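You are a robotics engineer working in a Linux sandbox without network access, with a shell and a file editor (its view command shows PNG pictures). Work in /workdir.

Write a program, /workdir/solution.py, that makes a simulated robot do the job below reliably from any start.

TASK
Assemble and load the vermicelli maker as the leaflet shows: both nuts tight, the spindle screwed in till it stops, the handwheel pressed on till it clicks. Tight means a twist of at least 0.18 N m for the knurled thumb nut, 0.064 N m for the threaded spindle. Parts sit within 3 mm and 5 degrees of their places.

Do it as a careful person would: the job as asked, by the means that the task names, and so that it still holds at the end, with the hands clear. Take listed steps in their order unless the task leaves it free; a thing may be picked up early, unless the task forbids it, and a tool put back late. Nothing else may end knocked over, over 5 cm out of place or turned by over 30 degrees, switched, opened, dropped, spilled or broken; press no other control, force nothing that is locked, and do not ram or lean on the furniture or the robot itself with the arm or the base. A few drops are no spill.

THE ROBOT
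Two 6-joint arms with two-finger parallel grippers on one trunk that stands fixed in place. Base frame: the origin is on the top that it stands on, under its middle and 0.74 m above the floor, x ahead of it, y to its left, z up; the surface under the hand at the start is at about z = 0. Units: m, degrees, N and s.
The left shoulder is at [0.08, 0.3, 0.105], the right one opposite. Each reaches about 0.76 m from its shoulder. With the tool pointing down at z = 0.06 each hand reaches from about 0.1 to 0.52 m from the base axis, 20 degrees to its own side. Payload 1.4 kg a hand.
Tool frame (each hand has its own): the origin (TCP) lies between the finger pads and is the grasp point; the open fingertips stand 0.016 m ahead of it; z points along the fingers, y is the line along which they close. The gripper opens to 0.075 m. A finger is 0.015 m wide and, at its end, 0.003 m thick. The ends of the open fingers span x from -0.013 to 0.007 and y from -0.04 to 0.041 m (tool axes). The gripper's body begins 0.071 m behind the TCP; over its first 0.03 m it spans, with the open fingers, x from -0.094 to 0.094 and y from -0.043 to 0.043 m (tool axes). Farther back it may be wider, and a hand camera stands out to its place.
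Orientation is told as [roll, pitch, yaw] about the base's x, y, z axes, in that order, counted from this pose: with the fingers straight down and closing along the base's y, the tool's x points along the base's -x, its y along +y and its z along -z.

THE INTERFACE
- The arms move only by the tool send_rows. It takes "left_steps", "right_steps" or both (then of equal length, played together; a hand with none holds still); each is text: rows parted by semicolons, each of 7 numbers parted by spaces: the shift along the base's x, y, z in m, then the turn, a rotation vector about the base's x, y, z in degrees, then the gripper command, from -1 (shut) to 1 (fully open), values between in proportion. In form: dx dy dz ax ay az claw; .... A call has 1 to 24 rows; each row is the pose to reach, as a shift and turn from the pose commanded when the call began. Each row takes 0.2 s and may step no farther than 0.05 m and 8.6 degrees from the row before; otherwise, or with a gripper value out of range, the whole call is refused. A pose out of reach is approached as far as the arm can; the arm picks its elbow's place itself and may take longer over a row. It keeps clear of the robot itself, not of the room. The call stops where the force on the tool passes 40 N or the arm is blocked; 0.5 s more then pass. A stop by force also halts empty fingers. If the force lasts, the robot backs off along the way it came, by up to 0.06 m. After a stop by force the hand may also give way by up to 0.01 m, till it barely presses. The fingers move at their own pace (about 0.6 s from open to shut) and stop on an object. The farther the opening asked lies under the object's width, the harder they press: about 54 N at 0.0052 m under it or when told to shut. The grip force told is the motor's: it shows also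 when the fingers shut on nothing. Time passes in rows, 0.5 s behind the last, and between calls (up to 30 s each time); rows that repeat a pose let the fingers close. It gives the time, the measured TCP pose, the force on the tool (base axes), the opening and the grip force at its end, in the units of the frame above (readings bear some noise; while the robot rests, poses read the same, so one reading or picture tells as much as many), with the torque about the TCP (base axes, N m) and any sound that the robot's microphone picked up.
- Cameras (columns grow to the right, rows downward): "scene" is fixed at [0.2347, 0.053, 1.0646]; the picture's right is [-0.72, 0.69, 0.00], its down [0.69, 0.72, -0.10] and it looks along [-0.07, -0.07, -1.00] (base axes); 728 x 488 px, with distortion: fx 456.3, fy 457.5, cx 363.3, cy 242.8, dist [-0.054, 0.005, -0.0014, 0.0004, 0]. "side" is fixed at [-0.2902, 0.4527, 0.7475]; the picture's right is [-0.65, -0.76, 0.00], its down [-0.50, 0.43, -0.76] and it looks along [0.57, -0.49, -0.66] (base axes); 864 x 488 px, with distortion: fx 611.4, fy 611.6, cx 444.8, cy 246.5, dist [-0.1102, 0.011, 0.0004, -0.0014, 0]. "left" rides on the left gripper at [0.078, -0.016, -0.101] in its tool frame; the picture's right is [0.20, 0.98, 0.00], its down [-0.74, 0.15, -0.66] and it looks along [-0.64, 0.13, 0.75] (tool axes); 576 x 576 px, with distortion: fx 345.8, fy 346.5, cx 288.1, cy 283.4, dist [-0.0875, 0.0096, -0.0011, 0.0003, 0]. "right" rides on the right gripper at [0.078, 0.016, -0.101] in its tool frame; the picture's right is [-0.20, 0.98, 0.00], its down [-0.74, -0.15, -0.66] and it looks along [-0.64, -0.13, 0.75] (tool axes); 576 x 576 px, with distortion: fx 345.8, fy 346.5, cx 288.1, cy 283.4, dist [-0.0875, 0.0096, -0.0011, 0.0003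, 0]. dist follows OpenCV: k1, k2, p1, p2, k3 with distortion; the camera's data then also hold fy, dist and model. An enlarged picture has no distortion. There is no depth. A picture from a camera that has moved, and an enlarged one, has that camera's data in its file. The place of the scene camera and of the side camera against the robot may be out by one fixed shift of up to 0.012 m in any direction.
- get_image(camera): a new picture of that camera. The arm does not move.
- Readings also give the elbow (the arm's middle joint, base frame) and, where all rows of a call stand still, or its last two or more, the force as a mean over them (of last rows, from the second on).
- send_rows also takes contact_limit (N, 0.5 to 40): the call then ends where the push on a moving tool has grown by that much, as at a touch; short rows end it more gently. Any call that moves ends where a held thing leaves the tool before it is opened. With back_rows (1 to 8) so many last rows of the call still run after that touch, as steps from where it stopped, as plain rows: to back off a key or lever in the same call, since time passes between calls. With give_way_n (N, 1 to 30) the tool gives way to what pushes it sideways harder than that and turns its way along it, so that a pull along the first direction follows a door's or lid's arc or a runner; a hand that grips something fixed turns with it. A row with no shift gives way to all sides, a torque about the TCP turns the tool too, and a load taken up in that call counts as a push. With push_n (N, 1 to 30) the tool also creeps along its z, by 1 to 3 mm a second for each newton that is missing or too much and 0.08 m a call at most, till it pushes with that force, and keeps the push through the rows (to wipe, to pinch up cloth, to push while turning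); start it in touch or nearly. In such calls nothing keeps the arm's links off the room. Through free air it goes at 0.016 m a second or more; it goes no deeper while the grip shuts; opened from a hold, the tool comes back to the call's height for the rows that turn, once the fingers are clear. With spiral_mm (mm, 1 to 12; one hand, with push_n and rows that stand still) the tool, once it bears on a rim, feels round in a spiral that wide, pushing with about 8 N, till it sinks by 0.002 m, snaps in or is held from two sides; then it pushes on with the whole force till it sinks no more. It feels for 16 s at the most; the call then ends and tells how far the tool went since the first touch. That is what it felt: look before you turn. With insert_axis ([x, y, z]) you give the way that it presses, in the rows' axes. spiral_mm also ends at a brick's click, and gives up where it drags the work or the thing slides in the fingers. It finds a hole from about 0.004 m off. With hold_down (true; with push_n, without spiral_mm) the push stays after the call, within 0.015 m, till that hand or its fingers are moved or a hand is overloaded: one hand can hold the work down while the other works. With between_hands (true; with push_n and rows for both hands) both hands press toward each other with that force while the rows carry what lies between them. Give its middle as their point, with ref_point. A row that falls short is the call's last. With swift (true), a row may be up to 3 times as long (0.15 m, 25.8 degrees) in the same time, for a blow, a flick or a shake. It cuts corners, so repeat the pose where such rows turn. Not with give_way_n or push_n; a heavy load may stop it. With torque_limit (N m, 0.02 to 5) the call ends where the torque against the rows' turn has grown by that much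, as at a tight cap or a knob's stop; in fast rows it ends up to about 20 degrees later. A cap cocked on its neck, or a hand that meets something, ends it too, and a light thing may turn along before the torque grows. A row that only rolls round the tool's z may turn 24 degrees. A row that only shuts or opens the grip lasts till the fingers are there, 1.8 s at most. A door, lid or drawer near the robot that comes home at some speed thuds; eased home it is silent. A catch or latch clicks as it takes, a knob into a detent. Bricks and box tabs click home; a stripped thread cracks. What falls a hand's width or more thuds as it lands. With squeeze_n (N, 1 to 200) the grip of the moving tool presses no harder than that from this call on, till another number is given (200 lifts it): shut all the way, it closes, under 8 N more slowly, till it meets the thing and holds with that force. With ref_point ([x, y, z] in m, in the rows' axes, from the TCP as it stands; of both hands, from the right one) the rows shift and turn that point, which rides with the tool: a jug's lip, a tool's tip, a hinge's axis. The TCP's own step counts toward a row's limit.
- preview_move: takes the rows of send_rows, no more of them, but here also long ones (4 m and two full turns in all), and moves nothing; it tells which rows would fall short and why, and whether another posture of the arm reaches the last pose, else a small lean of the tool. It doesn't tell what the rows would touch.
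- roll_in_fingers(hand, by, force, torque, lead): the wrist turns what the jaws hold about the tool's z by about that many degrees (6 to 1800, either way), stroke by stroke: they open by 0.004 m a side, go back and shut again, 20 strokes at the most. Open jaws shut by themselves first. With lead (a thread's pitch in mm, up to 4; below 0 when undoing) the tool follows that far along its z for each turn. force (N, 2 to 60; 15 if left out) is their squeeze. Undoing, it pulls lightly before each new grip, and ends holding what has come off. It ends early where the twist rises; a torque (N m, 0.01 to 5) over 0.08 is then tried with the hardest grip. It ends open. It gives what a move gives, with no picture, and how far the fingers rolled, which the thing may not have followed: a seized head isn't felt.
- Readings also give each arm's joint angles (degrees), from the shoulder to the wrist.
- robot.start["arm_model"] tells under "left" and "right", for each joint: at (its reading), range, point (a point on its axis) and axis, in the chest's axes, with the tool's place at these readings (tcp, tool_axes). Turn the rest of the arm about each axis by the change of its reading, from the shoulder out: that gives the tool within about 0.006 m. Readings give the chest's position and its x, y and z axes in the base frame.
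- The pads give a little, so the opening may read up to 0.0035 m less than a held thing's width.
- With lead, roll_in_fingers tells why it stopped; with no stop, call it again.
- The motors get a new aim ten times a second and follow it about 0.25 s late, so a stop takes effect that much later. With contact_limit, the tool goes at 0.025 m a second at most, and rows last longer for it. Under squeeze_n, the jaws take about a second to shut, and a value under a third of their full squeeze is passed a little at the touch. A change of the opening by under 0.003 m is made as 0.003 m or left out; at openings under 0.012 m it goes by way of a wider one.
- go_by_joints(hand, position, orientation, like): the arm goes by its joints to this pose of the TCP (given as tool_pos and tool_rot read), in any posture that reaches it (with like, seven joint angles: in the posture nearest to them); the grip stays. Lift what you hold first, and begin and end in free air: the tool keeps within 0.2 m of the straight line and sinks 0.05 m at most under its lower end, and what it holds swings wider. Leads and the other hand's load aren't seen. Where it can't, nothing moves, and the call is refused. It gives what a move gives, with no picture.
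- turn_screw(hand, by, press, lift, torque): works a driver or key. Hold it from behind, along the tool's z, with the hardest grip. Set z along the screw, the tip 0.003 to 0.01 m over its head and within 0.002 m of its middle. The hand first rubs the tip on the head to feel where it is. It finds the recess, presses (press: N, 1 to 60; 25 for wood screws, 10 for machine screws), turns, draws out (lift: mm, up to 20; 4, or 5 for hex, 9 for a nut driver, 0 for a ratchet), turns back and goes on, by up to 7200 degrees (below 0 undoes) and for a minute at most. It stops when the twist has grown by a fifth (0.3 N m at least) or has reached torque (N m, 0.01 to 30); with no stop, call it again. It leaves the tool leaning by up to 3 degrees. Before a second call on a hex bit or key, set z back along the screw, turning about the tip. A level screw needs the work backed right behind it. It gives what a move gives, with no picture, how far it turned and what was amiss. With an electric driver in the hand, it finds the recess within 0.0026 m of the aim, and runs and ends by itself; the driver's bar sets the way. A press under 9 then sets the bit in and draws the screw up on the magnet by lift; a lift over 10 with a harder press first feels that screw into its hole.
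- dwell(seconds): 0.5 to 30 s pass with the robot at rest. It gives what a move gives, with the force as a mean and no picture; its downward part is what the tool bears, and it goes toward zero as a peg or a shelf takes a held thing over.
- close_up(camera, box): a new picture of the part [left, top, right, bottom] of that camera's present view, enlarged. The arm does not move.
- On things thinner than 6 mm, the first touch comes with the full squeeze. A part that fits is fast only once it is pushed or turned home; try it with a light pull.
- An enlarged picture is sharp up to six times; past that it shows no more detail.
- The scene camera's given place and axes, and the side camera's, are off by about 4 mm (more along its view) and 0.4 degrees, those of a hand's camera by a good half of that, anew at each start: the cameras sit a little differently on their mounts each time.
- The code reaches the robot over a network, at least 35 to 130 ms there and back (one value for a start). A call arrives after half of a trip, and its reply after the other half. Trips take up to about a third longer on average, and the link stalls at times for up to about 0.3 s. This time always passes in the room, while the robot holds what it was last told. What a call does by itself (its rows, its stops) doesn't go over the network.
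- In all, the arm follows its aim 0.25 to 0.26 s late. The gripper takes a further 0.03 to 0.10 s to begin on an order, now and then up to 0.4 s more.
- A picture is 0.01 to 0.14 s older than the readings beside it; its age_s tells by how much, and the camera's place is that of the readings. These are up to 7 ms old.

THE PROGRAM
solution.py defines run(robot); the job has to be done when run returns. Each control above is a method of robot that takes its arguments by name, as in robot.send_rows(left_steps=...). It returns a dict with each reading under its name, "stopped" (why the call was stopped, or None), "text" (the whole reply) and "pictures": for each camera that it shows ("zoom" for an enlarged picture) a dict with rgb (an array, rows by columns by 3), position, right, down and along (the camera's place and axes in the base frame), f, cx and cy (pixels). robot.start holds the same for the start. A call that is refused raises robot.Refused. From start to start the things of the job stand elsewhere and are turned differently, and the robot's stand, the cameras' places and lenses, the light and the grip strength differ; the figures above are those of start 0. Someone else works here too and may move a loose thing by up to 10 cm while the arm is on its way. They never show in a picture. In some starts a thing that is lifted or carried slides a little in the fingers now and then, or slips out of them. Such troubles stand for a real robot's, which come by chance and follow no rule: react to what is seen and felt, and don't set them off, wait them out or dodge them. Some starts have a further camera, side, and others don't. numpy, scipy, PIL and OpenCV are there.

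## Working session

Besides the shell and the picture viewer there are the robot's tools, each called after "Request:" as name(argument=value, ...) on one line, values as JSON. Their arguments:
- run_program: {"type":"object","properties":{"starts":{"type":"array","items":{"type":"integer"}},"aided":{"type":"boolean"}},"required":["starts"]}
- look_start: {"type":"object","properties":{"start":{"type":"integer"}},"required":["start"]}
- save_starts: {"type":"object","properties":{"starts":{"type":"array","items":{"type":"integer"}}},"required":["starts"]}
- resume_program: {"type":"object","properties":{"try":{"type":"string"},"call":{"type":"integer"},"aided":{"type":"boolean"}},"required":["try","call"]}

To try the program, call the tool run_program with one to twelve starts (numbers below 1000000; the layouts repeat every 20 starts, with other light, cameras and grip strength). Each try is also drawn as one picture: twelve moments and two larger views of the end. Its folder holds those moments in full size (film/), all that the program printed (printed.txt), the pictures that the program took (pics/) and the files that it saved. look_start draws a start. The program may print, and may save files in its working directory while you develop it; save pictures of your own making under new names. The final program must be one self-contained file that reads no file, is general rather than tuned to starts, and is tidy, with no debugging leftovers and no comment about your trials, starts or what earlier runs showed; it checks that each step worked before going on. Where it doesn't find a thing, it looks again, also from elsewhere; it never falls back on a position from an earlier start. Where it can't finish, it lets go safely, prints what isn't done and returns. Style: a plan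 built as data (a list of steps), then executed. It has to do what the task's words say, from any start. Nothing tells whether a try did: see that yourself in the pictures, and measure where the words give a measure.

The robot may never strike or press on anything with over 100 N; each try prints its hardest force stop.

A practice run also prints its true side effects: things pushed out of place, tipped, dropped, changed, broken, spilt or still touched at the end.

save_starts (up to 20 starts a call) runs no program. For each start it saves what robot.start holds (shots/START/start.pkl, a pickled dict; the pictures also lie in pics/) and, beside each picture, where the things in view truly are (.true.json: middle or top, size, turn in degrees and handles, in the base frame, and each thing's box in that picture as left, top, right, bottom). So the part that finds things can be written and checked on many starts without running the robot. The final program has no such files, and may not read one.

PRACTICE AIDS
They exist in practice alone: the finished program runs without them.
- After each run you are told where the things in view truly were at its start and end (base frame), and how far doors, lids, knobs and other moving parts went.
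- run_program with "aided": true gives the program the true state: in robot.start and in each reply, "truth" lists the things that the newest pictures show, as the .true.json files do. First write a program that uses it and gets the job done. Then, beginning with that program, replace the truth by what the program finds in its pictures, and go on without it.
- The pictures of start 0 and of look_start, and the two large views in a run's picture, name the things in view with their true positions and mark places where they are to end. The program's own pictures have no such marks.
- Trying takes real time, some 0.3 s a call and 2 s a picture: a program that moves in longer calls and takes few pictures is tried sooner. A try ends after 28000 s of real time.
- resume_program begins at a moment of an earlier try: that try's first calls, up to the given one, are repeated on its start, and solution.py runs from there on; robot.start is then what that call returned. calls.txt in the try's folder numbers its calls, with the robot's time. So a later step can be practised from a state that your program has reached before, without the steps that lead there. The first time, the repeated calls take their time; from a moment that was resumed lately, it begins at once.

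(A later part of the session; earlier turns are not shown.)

View /workdir/work/z1.png

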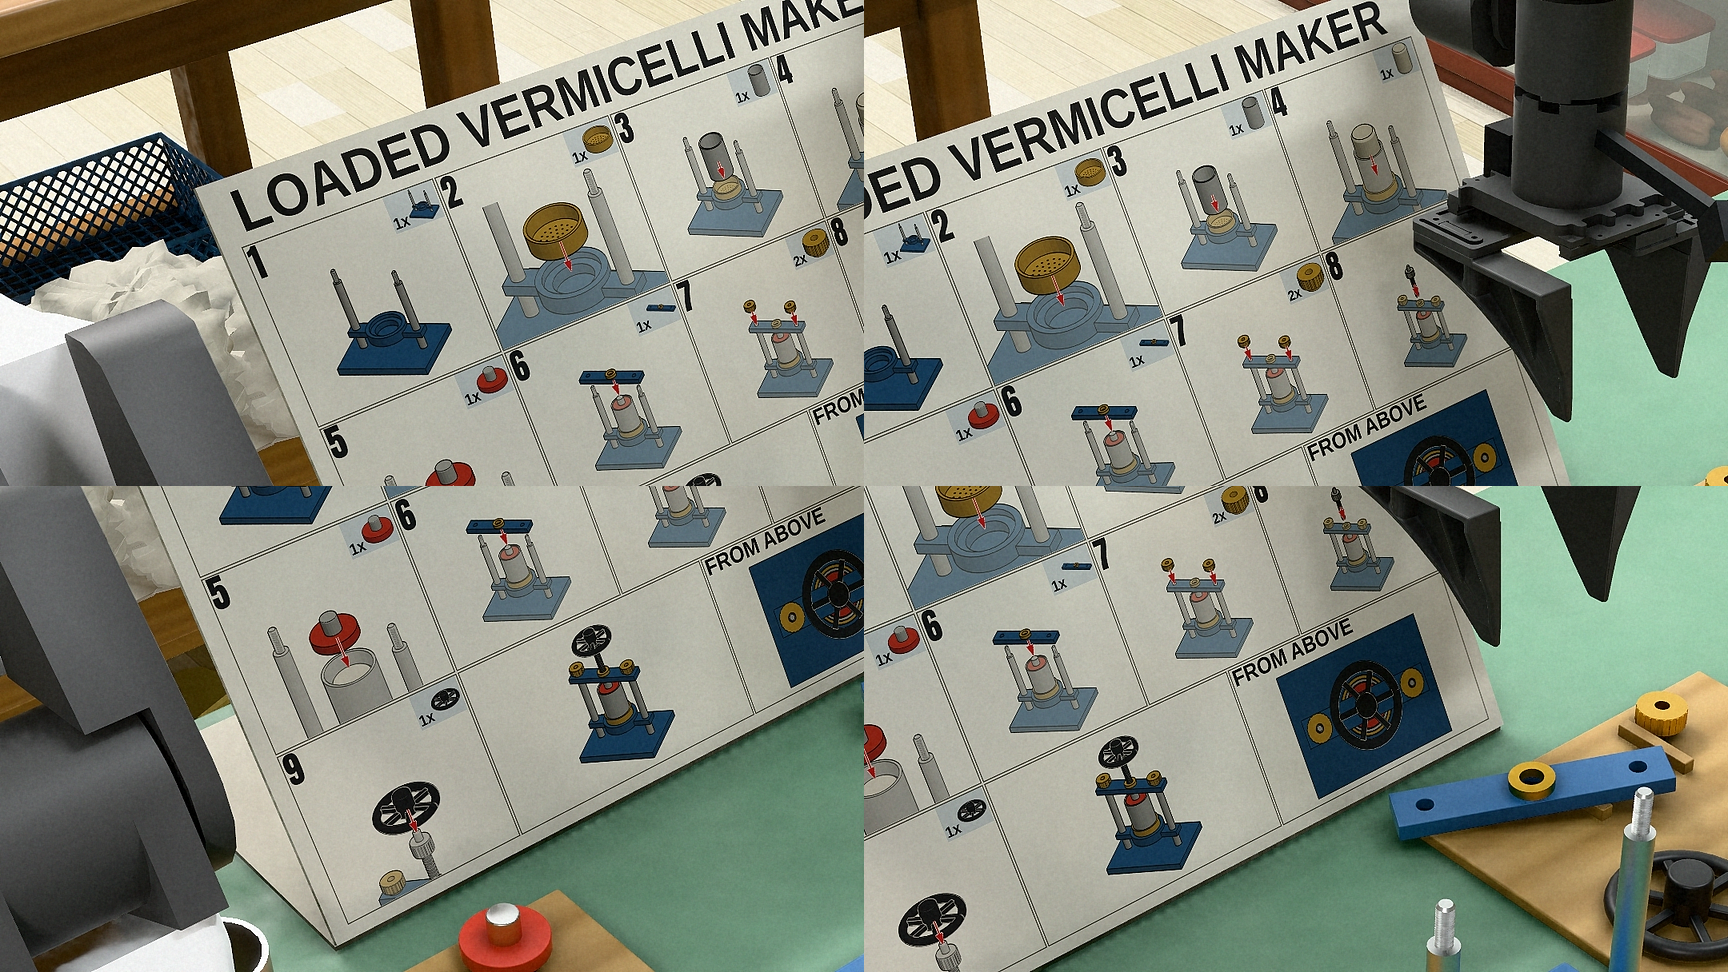

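View /workdir/work/z2.png

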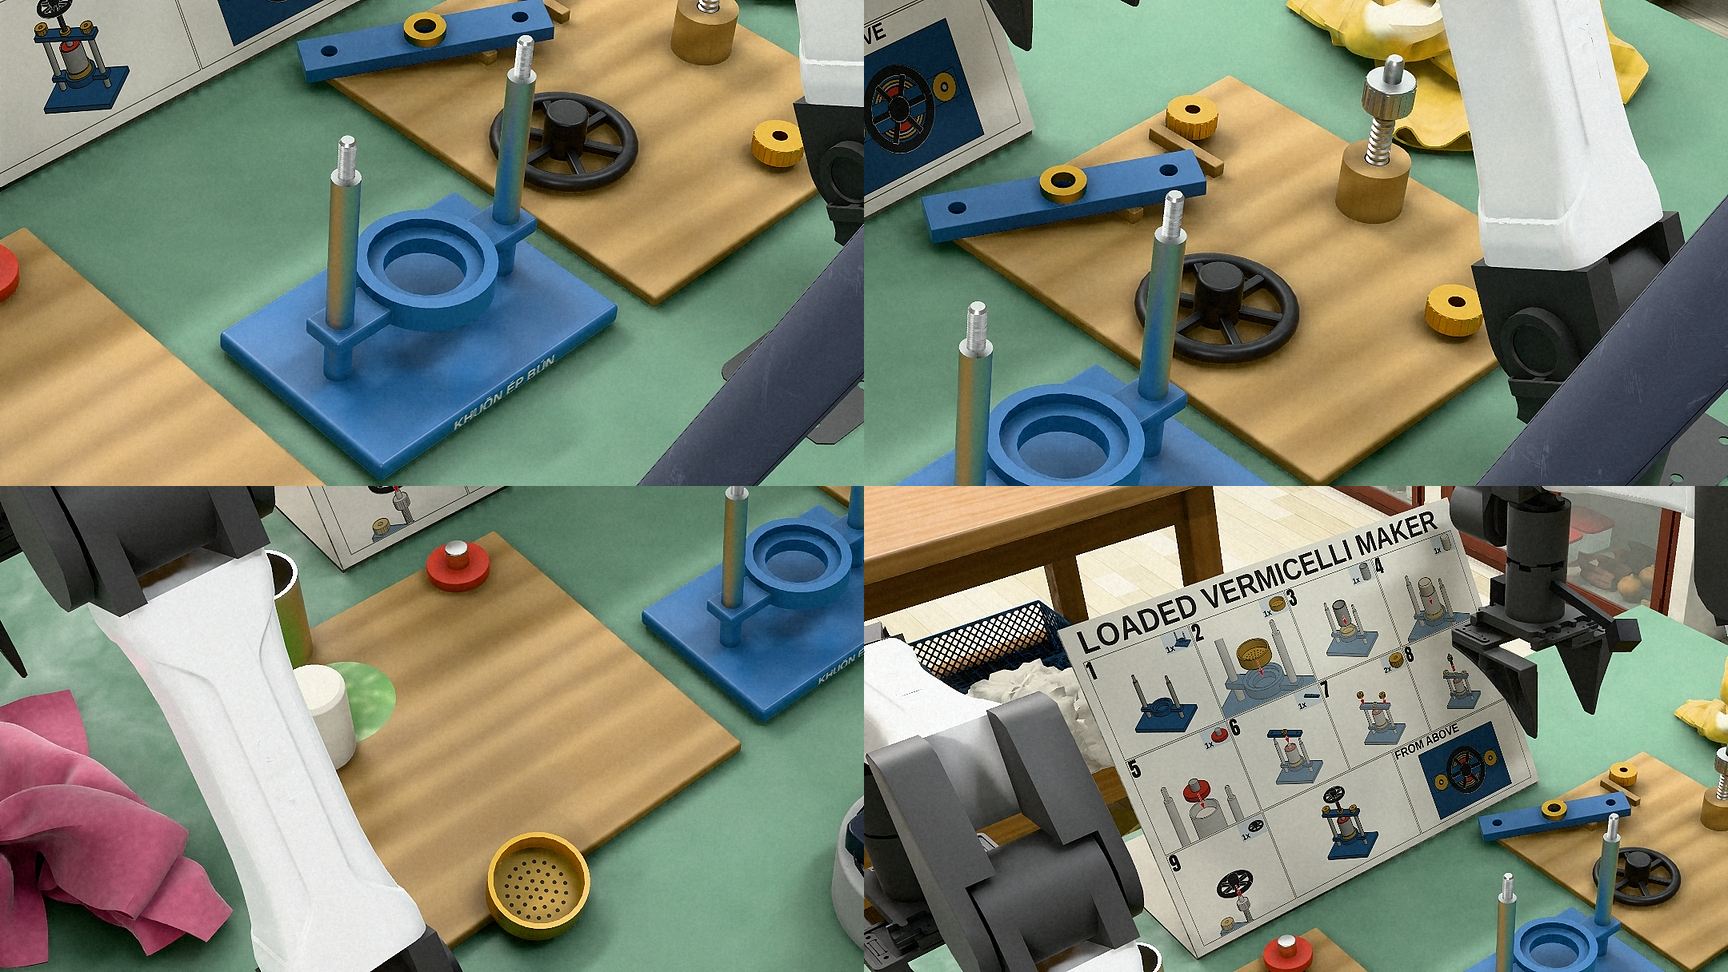

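View /workdir/work/m0.png

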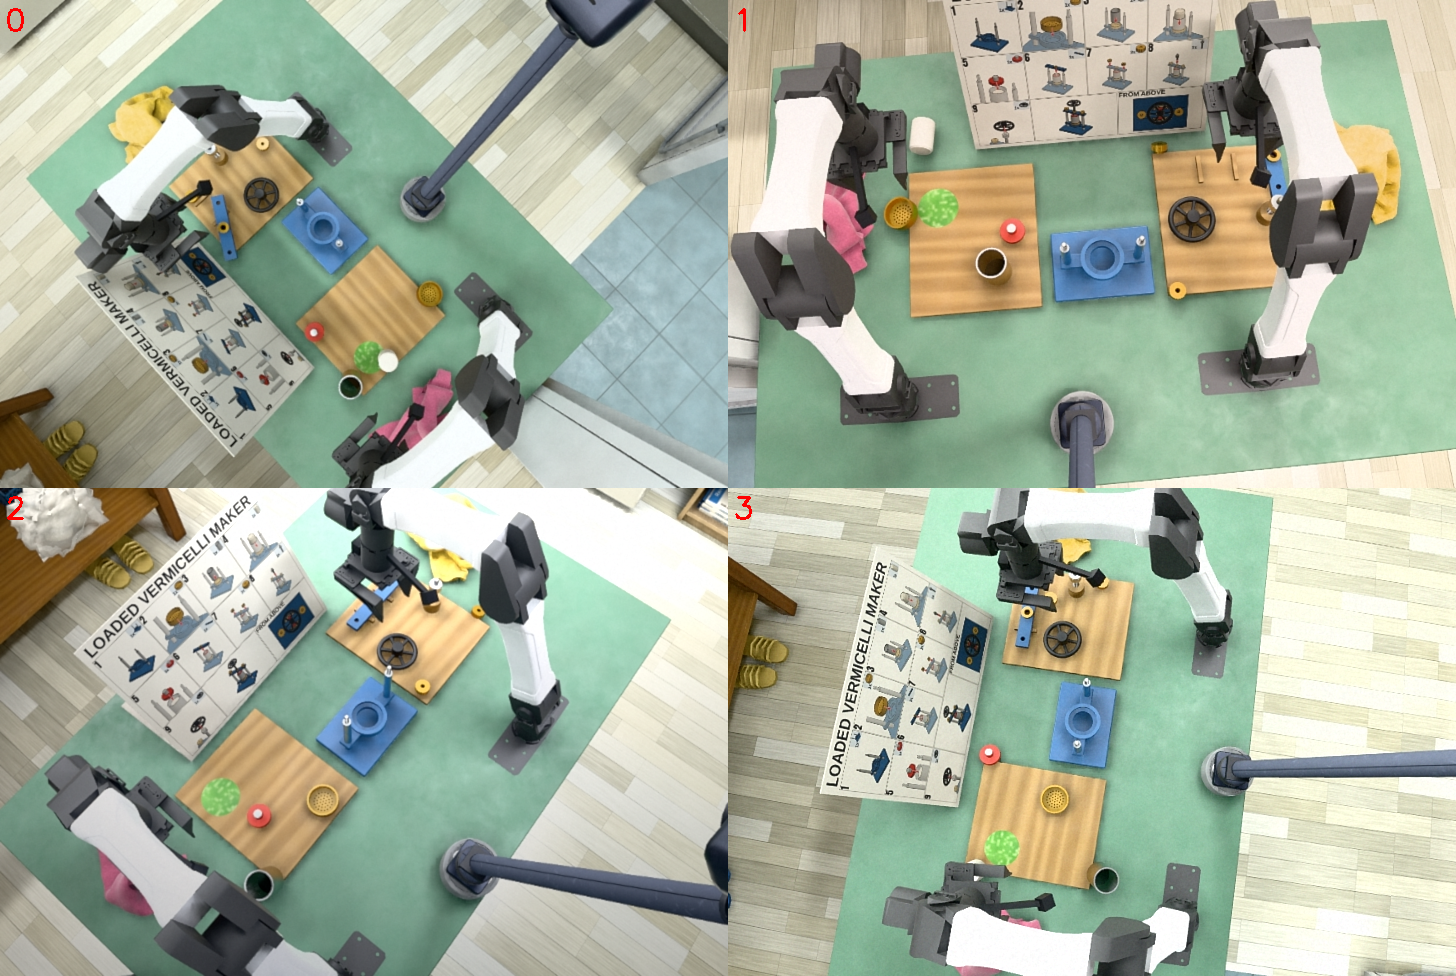

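View /workdir/work/m4.png

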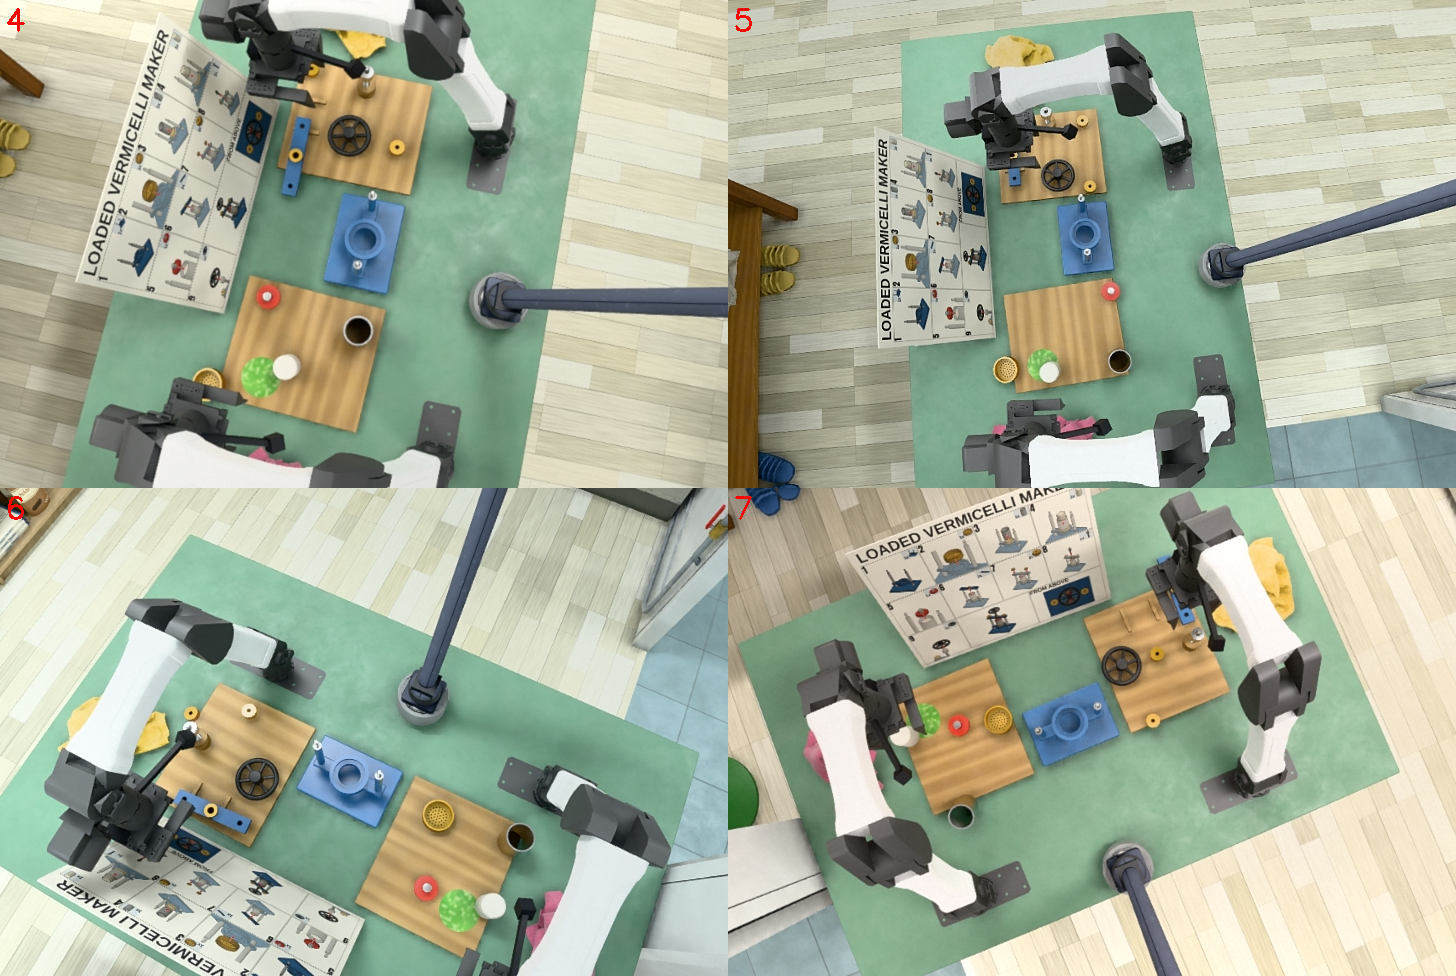

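View /workdir/work/m8.png

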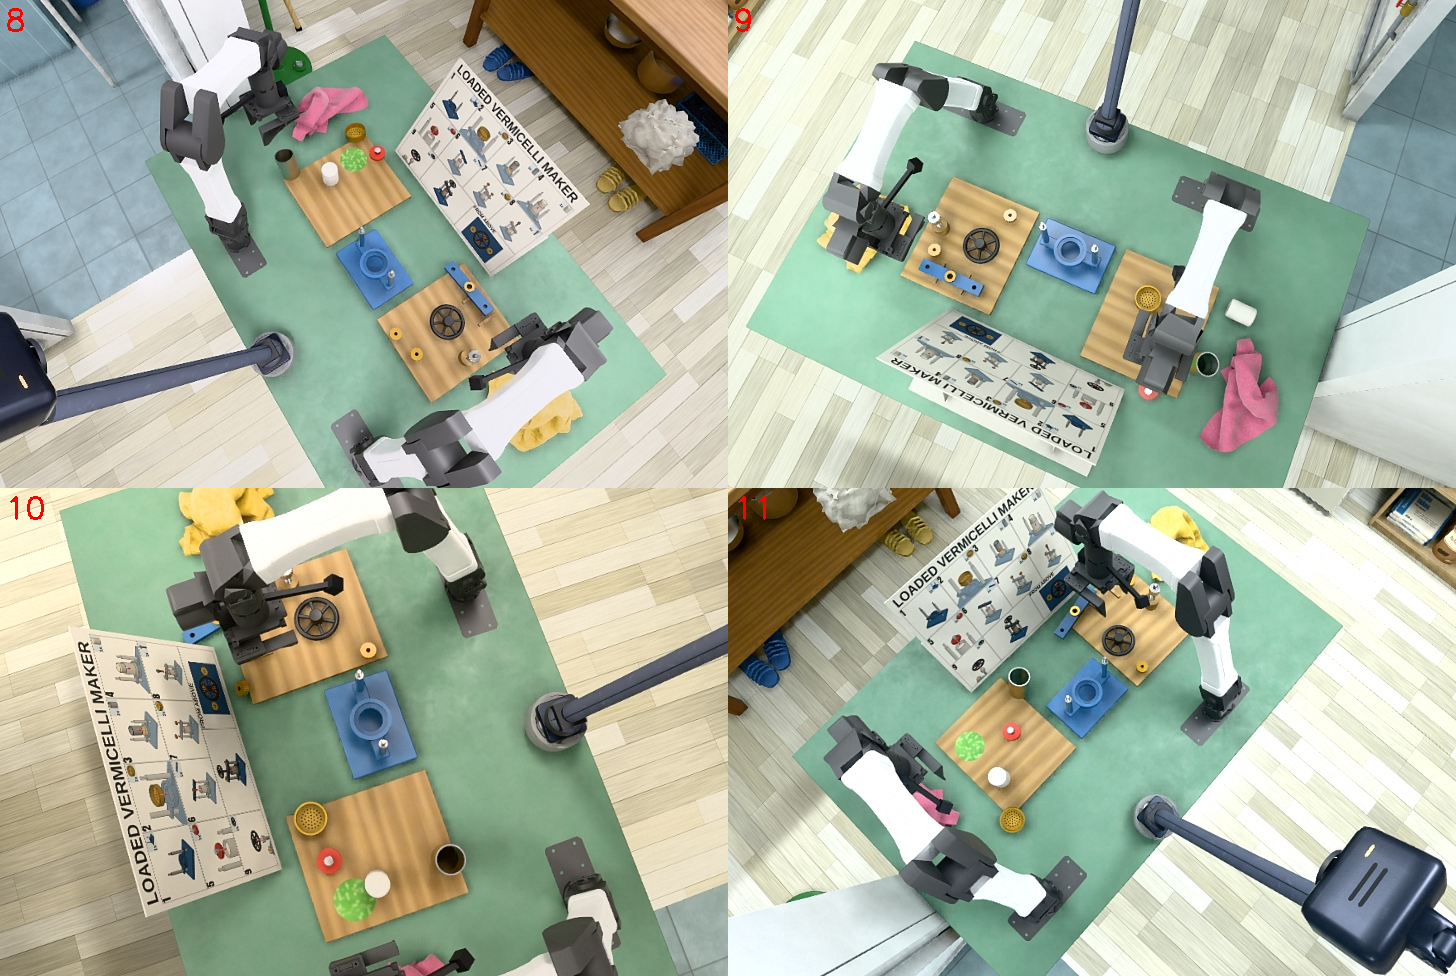

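View /workdir/work/m12.png

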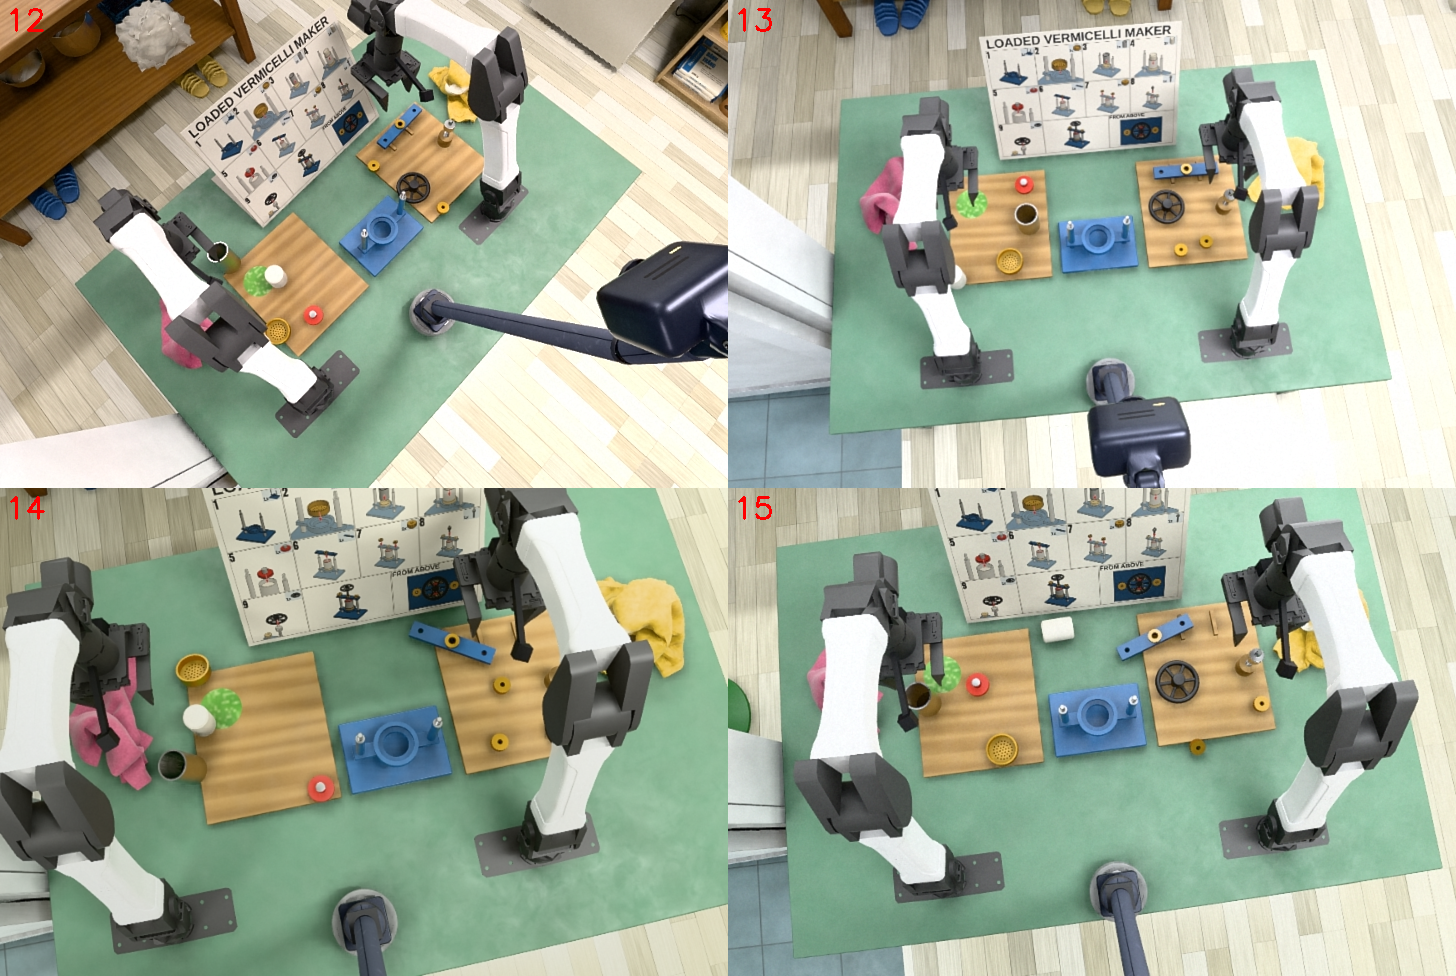

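View /workdir/work/m16.png

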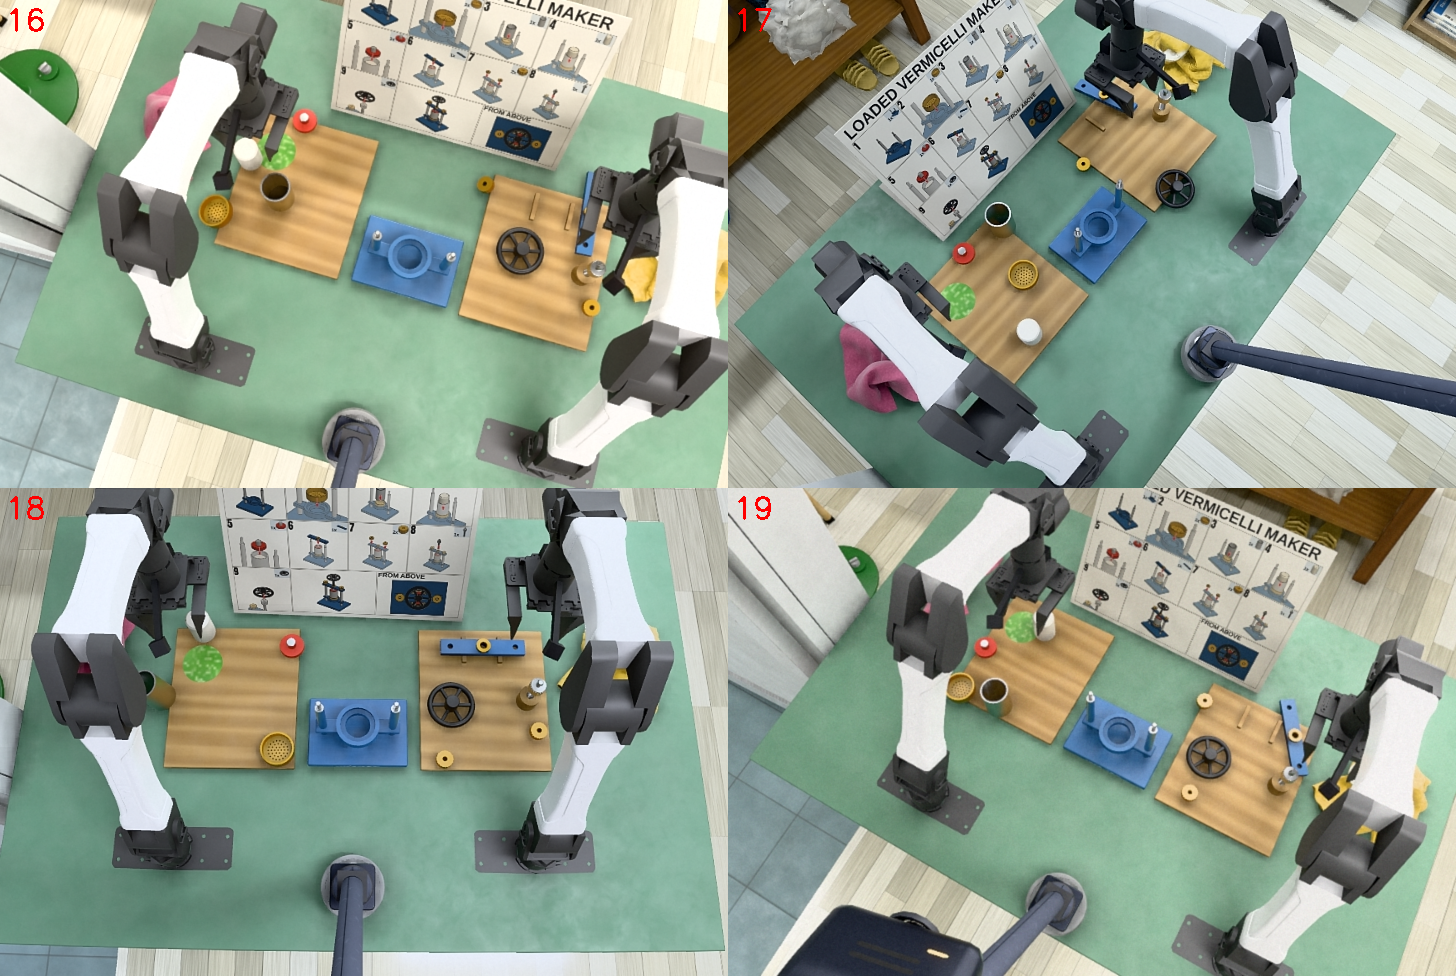

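```bash
cd /workdir; for n in "noodle die" "press barrel" "rice dough" "piston" "crossbar" "thumb nut" "threaded spindle" "handwheel"; do echo "$n"; grep "$n" work/all.txt | sed "s/.*$n//" | tr -d ' ' | sed 's/\]\[/] [/; s/\]\([-0-9]\)/] \1/' | paste -sd';' ; done; grep -vE "noodle die|press barrel|rice dough|piston|crossbar|thumb nut|threaded spindle|handwheel|stand|barrel board|spindle board|leaflet|==" work/all.txt | cut -c1-90 | head -70
```

```text
noodle die
[0.139,0.166,0.016] [0.057,0.057,0.018] 49.015;[0.378,0.289,0.015] [0.057,0.057,0.018] 175.012;[0.28,0.064,0.017] [0.057,0.057,0.018] -122.00;[0.344,0.108,0.017] [0.057,0.057,0.018] -27.00;[0.479,0.255,0.014] [0.057,0.057,0.018] 147.011;[0.52,0.179,0.015] [0.057,0.057,0.018] -16.012;[0.2,0.122,0.017] [0.057,0.057,0.018] 10.00;[0.374,0.128,0.017] [0.057,0.057,0.018] 80.00;[0.478,0.389,0.015] [0.057,0.057,0.018] 20.013;[0.335,0.24,0.017] [0.057,0.057,0.018] -80.00;[0.462,0.02,0.017] [0.057,0.057,0.018] -44.00;[0.239,0.227,0.015] [0.057,0.057,0.018] -161.014;[0.217,0.271,0.017] [0.057,0.057,0.018] -24.00;[0.285,0.193,0.017] [0.057,0.057,0.018] -141.00;[0.463,0.204,0.016] [0.057,0.057,0.018] -8.017;[0.276,0.175,0.017] [0.057,0.057,0.018] -18.00;[0.298,0.339,0.015] [0.057,0.057,0.018] -123.012;[0.367,0.105,0.017] [0.057,0.057,0.018] 130.00;[0.226,0.131,0.017] [0.057,0.057,0.018] -88.00;[0.259,0.359,0.017] [0.057,0.057,0.018] 44.00
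press barrel
[0.401,0.183,0.042] [0.05,0.05,0.068] 113.00;[0.262,0.125,0.042] [0.05,0.05,0.068] -164.00;[0.262,0.239,0.039] [0.05,0.05,0.068] 67.014;[0.225,0.245,0.038] [0.05,0.05,0.068] 2.012;[0.237,0.105,0.042] [0.05,0.05,0.068] 44.00;[0.266,0.185,0.042] [0.05,0.05,0.068] -32.00;[0.184,0.263,0.042] [0.05,0.05,0.068] 37.00;[0.229,0.259,0.039] [0.05,0.05,0.068] -29.014;[0.27,0.393,0.04] [0.05,0.05,0.068] -15.016;[0.423,0.395,0.039] [0.05,0.05,0.068] 12.013;[0.264,0.159,0.042] [0.05,0.05,0.068] 75.00;[0.448,-0.014,0.039] [0.05,0.05,0.068] -73.014;[0.421,0.245,0.039] [0.05,0.05,0.068] 119.014;[0.371,0.146,0.042] [0.05,0.05,0.068] 2.00;[0.294,0.239,0.039] [0.05,0.05,0.068] -179.014;[0.382,0.306,0.042] [0.05,0.05,0.068] -9.00;[0.355,0.24,0.042] [0.05,0.05,0.068] -172.00;[0.468,0.054,0.042] [0.05,0.05,0.068] -142.00;[0.322,0.348,0.038] [0.05,0.05,0.068] -169.012;[0.267,0.277,0.042] [0.05,0.05,0.068] -81.00
rice dough
[0.308,0.203,0.037] [0.042,0.042,0.058] 88.00;[0.519,0.248,0.021] [0.042,0.042,0.058] 83.090;[0.518,0.301,0.021] [0.042,0.042,0.058] -6.089;[0.48,0.273,0.037] [0.042,0.042,0.058] -100.00;[0.346,0.192,0.037] [0.042,0.042,0.058] 141.00;[0.42,0.192,0.037] [0.042,0.042,0.058] 92.00;[0.308,0.266,0.037] [0.042,0.042,0.058] 167.00;[0.415,0.314,0.037] [0.042,0.042,0.058] 109.00;[0.348,0.309,0.037] [0.042,0.042,0.058] -40.00;[0.283,0.437,0.021] [0.042,0.042,0.058] -3.090;[0.389,0.159,0.037] [0.042,0.042,0.058] 149.00;[0.324,0.177,0.037] [0.042,0.042,0.058] -70.00;[0.305,0.19,0.037] [0.042,0.042,0.058] 38.00;[0.255,0.313,0.037] [0.042,0.042,0.058] 87.00;[0.366,0.202,0.037] [0.042,0.042,0.058] 31.00;[0.49,0.047,0.021] [0.042,0.042,0.058] -178.090;[0.407,0.312,0.037] [0.042,0.042,0.058] 14.00;[0.281,0.181,0.037] [0.042,0.042,0.058] 162.00;[0.445,0.276,0.037] [0.042,0.042,0.058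] 28.00;[0.445,0.279,0.037] [0.042,0.042,0.058] 101.00
piston
[0.385,0.047,0.02] [0.043,0.043,0.023] 135.00;[0.33,0.095,0.02] [0.043,0.043,0.023] -175.00;[0.354,0.157,0.02] [0.043,0.043,0.023] 12.00;[0.494,0.036,0.016] [0.043,0.043,0.023] -50.015;[0.41,0.08,0.02] [0.043,0.043,0.023] -97.00;[0.265,0.029,0.02] [0.043,0.043,0.023] -128.00;[0.327,0.156,0.02] [0.043,0.043,0.023] -119.00;[0.396,0.209,0.02] [0.043,0.043,0.023] -18.00;[0.493,0.305,0.02] [0.043,0.043,0.023] 103.00;[0.513,0.315,0.017] [0.043,0.043,0.023] 83.019;[0.455,0.098,0.02] [0.043,0.043,0.023] 5.00;[0.386,0.081,0.02] [0.043,0.043,0.023] 114.00;[0.187,0.19,0.02] [0.043,0.043,0.023] 118.00;[0.468,0.151,0.02] [0.043,0.043,0.023] -11.00;[0.219,0.028,0.02] [0.043,0.043,0.023] -26.00;[0.405,0.209,0.02] [0.043,0.043,0.023] -166.00;[0.502,0.241,0.02] [0.043,0.043,0.023] -15.00;[0.489,0.147,0.02] [0.043,0.043,0.023] 174.00;[0.418,0.115,0.02] [0.043,0.043,0.023] -118.00;[0.358,0.364,0.02] [0.043,0.043,0.023] -76.00
crossbar
[0.373,-0.268,0.022] [0.15,0.028,0.016] 59.06;[0.427,-0.376,0.016] [0.15,0.028,0.016] -178.00;[0.465,-0.325,0.024] [0.15,0.028,0.016] -90.00;[0.465,-0.275,0.024] [0.15,0.028,0.016] -90.00;[0.421,-0.188,0.019] [0.15,0.028,0.016] -89.06;[0.465,-0.325,0.024] [0.15,0.028,0.016] -90.00;[0.379,-0.255,0.024] [0.15,0.028,0.016] 94.00;[0.485,-0.316,0.016] [0.15,0.028,0.016] -2.00;[0.471,-0.122,0.022] [0.15,0.028,0.016] 92.06;[0.465,-0.175,0.024] [0.15,0.028,0.016] -90.00;[0.51,-0.378,0.015] [0.15,0.028,0.016] 11.06;[0.483,-0.248,0.019] [0.15,0.028,0.016] 98.06;[0.377,-0.296,0.024] [0.15,0.028,0.016] 94.00;[0.465,-0.225,0.024] [0.15,0.028,0.016] -90.00;[0.422,-0.241,0.019] [0.15,0.028,0.016] -124.06;[0.452,-0.134,0.019] [0.15,0.028,0.016] 108.06;[0.48,-0.289,0.016] [0.15,0.028,0.016] 4.00;[0.495,-0.305,0.023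] [0.15,0.028,0.016] 5.011;[0.415,-0.225,0.024] [0.15,0.028,0.016] -90.00;[0.471,-0.241,0.016] [0.15,0.028,0.016] -149.00
thumb nut
[0.176,-0.351,0.016] [0.028,0.028,0.016] -153.00;[0.379,-0.375,0.016] [0.028,0.028,0.016] 40.00;[0.2,-0.177,0.016] [0.028,0.028,0.016] -38.00;[0.462,-0.177,0.012] [0.028,0.028,0.016] 146.052;[0.272,-0.232,0.016] [0.028,0.028,0.016] -9.00;[0.284,-0.447,0.009] [0.028,0.028,0.016] 25.010;[0.316,-0.372,0.016] [0.028,0.028,0.016] 153.00;[0.422,-0.317,0.016] [0.028,0.028,0.016] -98.00;[0.238,-0.244,0.016] [0.028,0.028,0.016] 69.00;[0.432,-0.365,0.016] [0.028,0.028,0.016] 96.00;[0.285,-0.4,0.016] [0.028,0.028,0.016] -90.00;[0.285,-0.227,0.016] [0.028,0.028,0.016] -118.00;[0.176,-0.295,0.016] [0.028,0.028,0.016] -74.00;[0.231,-0.398,0.009] [0.028,0.028,0.016] 3.09;[0.251,-0.162,0.016] [0.028,0.028,0.016] -88.00;[0.374,-0.224,0.016] [0.028,0.028,0.016] 124.00;[0.262,-0.116,0.016] [0.028,0.028,0.016] 102.00;[0.276,-0.18,0.016] [0.028,0.028,0.016] -165.00;[0.283,-0.118,0.016] [0.028,0.028,0.016] 162.00;[0.424,-0.238,0.016] [0.028,0.028,0.016] -178.00;[0.271,-0.231,0.016] [0.028,0.028,0.016] 135.00;[0.507,-0.241,0.012] [0.028,0.028,0.016] -105.047;[0.261,-0.252,0.016] [0.028,0.028,0.016] -104.00;[0.439,-0.406,0.016] [0.028,0.028,0.016] 58.00;[0.15,-0.205,0.016] [0.028,0.028,0.016] 165.00;[0.346,-0.168,0.016] [0.028,0.028,0.016] -47.00;[0.275,-0.187,0.016] [0.028,0.028,0.016] -128.00;[0.289,-0.246,0.016] [0.028,0.028,0.016] -60.00;[0.234,-0.277,0.016] [0.028,0.028,0.016] -139.00;[0.329,-0.306,0.016] [0.028,0.028,0.016] -145.00;[0.236,-0.182,0.011] [0.028,0.028,0.016] 57.028;[0.298,-0.312,0.016] [0.028,0.028,0.016] -43.00;[0.318,-0.325,0.016] [0.028,0.028,0.016] 67.00;[0.479,-0.102,0.011] [0.028,0.028,0.016] -56.033;[0.429,-0.153,0.009] [0.028,0.028,0.016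] -7.09;[0.497,-0.385,0.016] [0.028,0.028,0.016] -85.00;[0.211,-0.152,0.016] [0.028,0.028,0.016] 48.00;[0.262,-0.315,0.016] [0.028,0.028,0.016] 95.00;[0.28,-0.114,0.016] [0.028,0.028,0.016] 118.00;[0.455,-0.064,0.016] [0.028,0.028,0.016] 116.00
threaded spindle
[0.27,-0.4,0.055] [0.026,0.026,0.094] -90.00;[0.32,-0.35,0.055] [0.026,0.026,0.094] -90.00;[0.37,-0.4,0.055] [0.026,0.026,0.094] -90.00;[0.37,-0.35,0.055] [0.026,0.026,0.094] -90.00;[0.32,-0.35,0.055] [0.026,0.026,0.094] -90.00;[0.37,-0.4,0.055] [0.026,0.026,0.094] -90.00;[0.27,-0.35,0.055] [0.026,0.026,0.094] -90.00;[0.37,-0.3,0.055] [0.026,0.026,0.094] -90.00;[0.368,-0.25,0.055] [0.026,0.026,0.094] -90.00;[0.37,-0.25,0.055] [0.026,0.026,0.094] -90.00;[0.368,-0.398,0.055] [0.026,0.026,0.094] -89.00;[0.359,-0.4,0.055] [0.026,0.026,0.094] -91.00;[0.27,-0.35,0.055] [0.026,0.026,0.094] -90.00;[0.37,-0.3,0.055] [0.026,0.026,0.094] -90.00;[0.32,-0.4,0.055] [0.026,0.026,0.094] -90.00;[0.373,-0.297,0.055] [0.026,0.026,0.094] -89.00;[0.37,-0.3,0.055] [0.026,0.026,0.094] -90.00;[0.377,-0.351,0.055] [0.026,0.026,0.094] -90.00;[0.32,-0.3,0.055] [0.026,0.026,0.094] -90.00;[0.37,-0.25,0.055] [0.026,0.026,0.094] -90.00
handwheel
[0.26,-0.267,0.021] [0.084,0.084,0.026] -90.00;[0.324,-0.218,0.021] [0.084,0.084,0.026] 46.00;[0.36,-0.267,0.021] [0.084,0.084,0.026] -90.00;[0.382,-0.232,0.021] [0.084,0.084,0.026] 116.00;[0.332,-0.251,0.021] [0.084,0.084,0.026] 14.00;[0.36,-0.267,0.021] [0.084,0.084,0.026] -90.00;[0.287,-0.214,0.021] [0.084,0.084,0.026] 4.00;[0.381,-0.148,0.021] [0.084,0.084,0.026] -91.00;[0.381,-0.159,0.021] [0.084,0.084,0.026] -147.00;[0.371,-0.149,0.021] [0.084,0.084,0.026] 76.00;[0.34,-0.321,0.021] [0.084,0.084,0.026] -88.00;[0.352,-0.267,0.021] [0.084,0.084,0.026] -91.00;[0.238,-0.197,0.021] [0.084,0.084,0.026] -178.00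;[0.383,-0.17,0.021] [0.084,0.084,0.026] -78.00;[0.236,-0.401,0.021] [0.084,0.084,0.026] -7.00;[0.361,-0.164,0.021] [0.084,0.084,0.026] -89.00;[0.381,-0.187,0.021] [0.084,0.084,0.026] 44.00;[0.247,-0.23,0.02] [0.084,0.084,0.026] 121.010;[0.31,-0.167,0.021] [0.084,0.084,0.026] -90.00;[0.36,-0.117,0.021] [0.084,0.084,0.026] -90.00
   pink napkin [0.333, 0.348, 0.019] None None None
   yellow t-shirt [0.341, -0.567, 0.032] None None None
   lower tier board [0.525, 0.365, -0.191] [0.225, 0.26, 0.008] -90.0 0
   pink napkin [0.383, 0.398, 0.019] None None None
   yellow t-shirt [0.391, -0.517, 0.032] None None None
   pink napkin [0.433, 0.349, 0.02] None None None
   yellow t-shirt [0.441, -0.567, 0.032] None None None
   pink napkin [0.433, 0.398, 0.019] None None None
   yellow t-shirt [0.441, -0.517, 0.032] None None None
   pink napkin [0.383, 0.398, 0.019] None None None
   yellow t-shirt [0.391, -0.517, 0.032] None None None
   pink napkin [0.433, 0.348, 0.019] None None None
   yellow t-shirt [0.441, -0.567, 0.032] None None None
   pink napkin [0.333, 0.398, 0.019] None None None
   yellow t-shirt [0.341, -0.517, 0.032] None None None
   pink napkin [0.433, 0.448, 0.019] None None None
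   yellow t-shirt [0.441, -0.467, 0.032] None None None
   pink napkin [0.433, 0.498, 0.019] None None None
   yellow t-shirt [0.441, -0.417, 0.032] None None None
   pink napkin [0.433, 0.498, 0.019] None None None
   yellow t-shirt [0.441, -0.417, 0.032] None None None
   pink napkin [0.433, 0.348, 0.019] None None None
   yellow t-shirt [0.441, -0.567, 0.032] None None None
   pink napkin [0.433, 0.348, 0.019] None None None
   yellow t-shirt [0.441, -0.567, 0.032] None None None
   pink napkin [0.333, 0.398, 0.019] None None None
   yellow t-shirt [0.341, -0.517, 0.032] None None None
   pink napkin [0.433, 0.448, 0.019] None None None
   yellow t-shirt [0.441, -0.467, 0.032] None None None
   pink napkin [0.383, 0.348, 0.019] None None None
   yellow t-shirt [0.391, -0.567, 0.032] None None None
   pink napkin [0.433, 0.448, 0.019] None None None
   upper tier board [0.575, -0.425, -0.191] [0.225, 0.26, 0.008] -90.0 0
   yellow t-shirt [0.441, -0.467, 0.032] None None None
   pink napkin [0.433, 0.448, 0.019] None None None
   yellow t-shirt [0.441, -0.467, 0.032] None None None
   lower tier board [0.575, 0.365, -0.191] [0.225, 0.26, 0.008] -90.0 0
   pink napkin [0.433, 0.398, 0.019] None None None
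   yellow t-shirt [0.441, -0.517, 0.032] None None None
   pink napkin [0.383, 0.448, 0.019] None None None
   yellow t-shirt [0.391, -0.467, 0.032] None None None
   pink napkin [0.433, 0.498, 0.019] None None None
   yellow t-shirt [0.441, -0.417, 0.032] None None None
```

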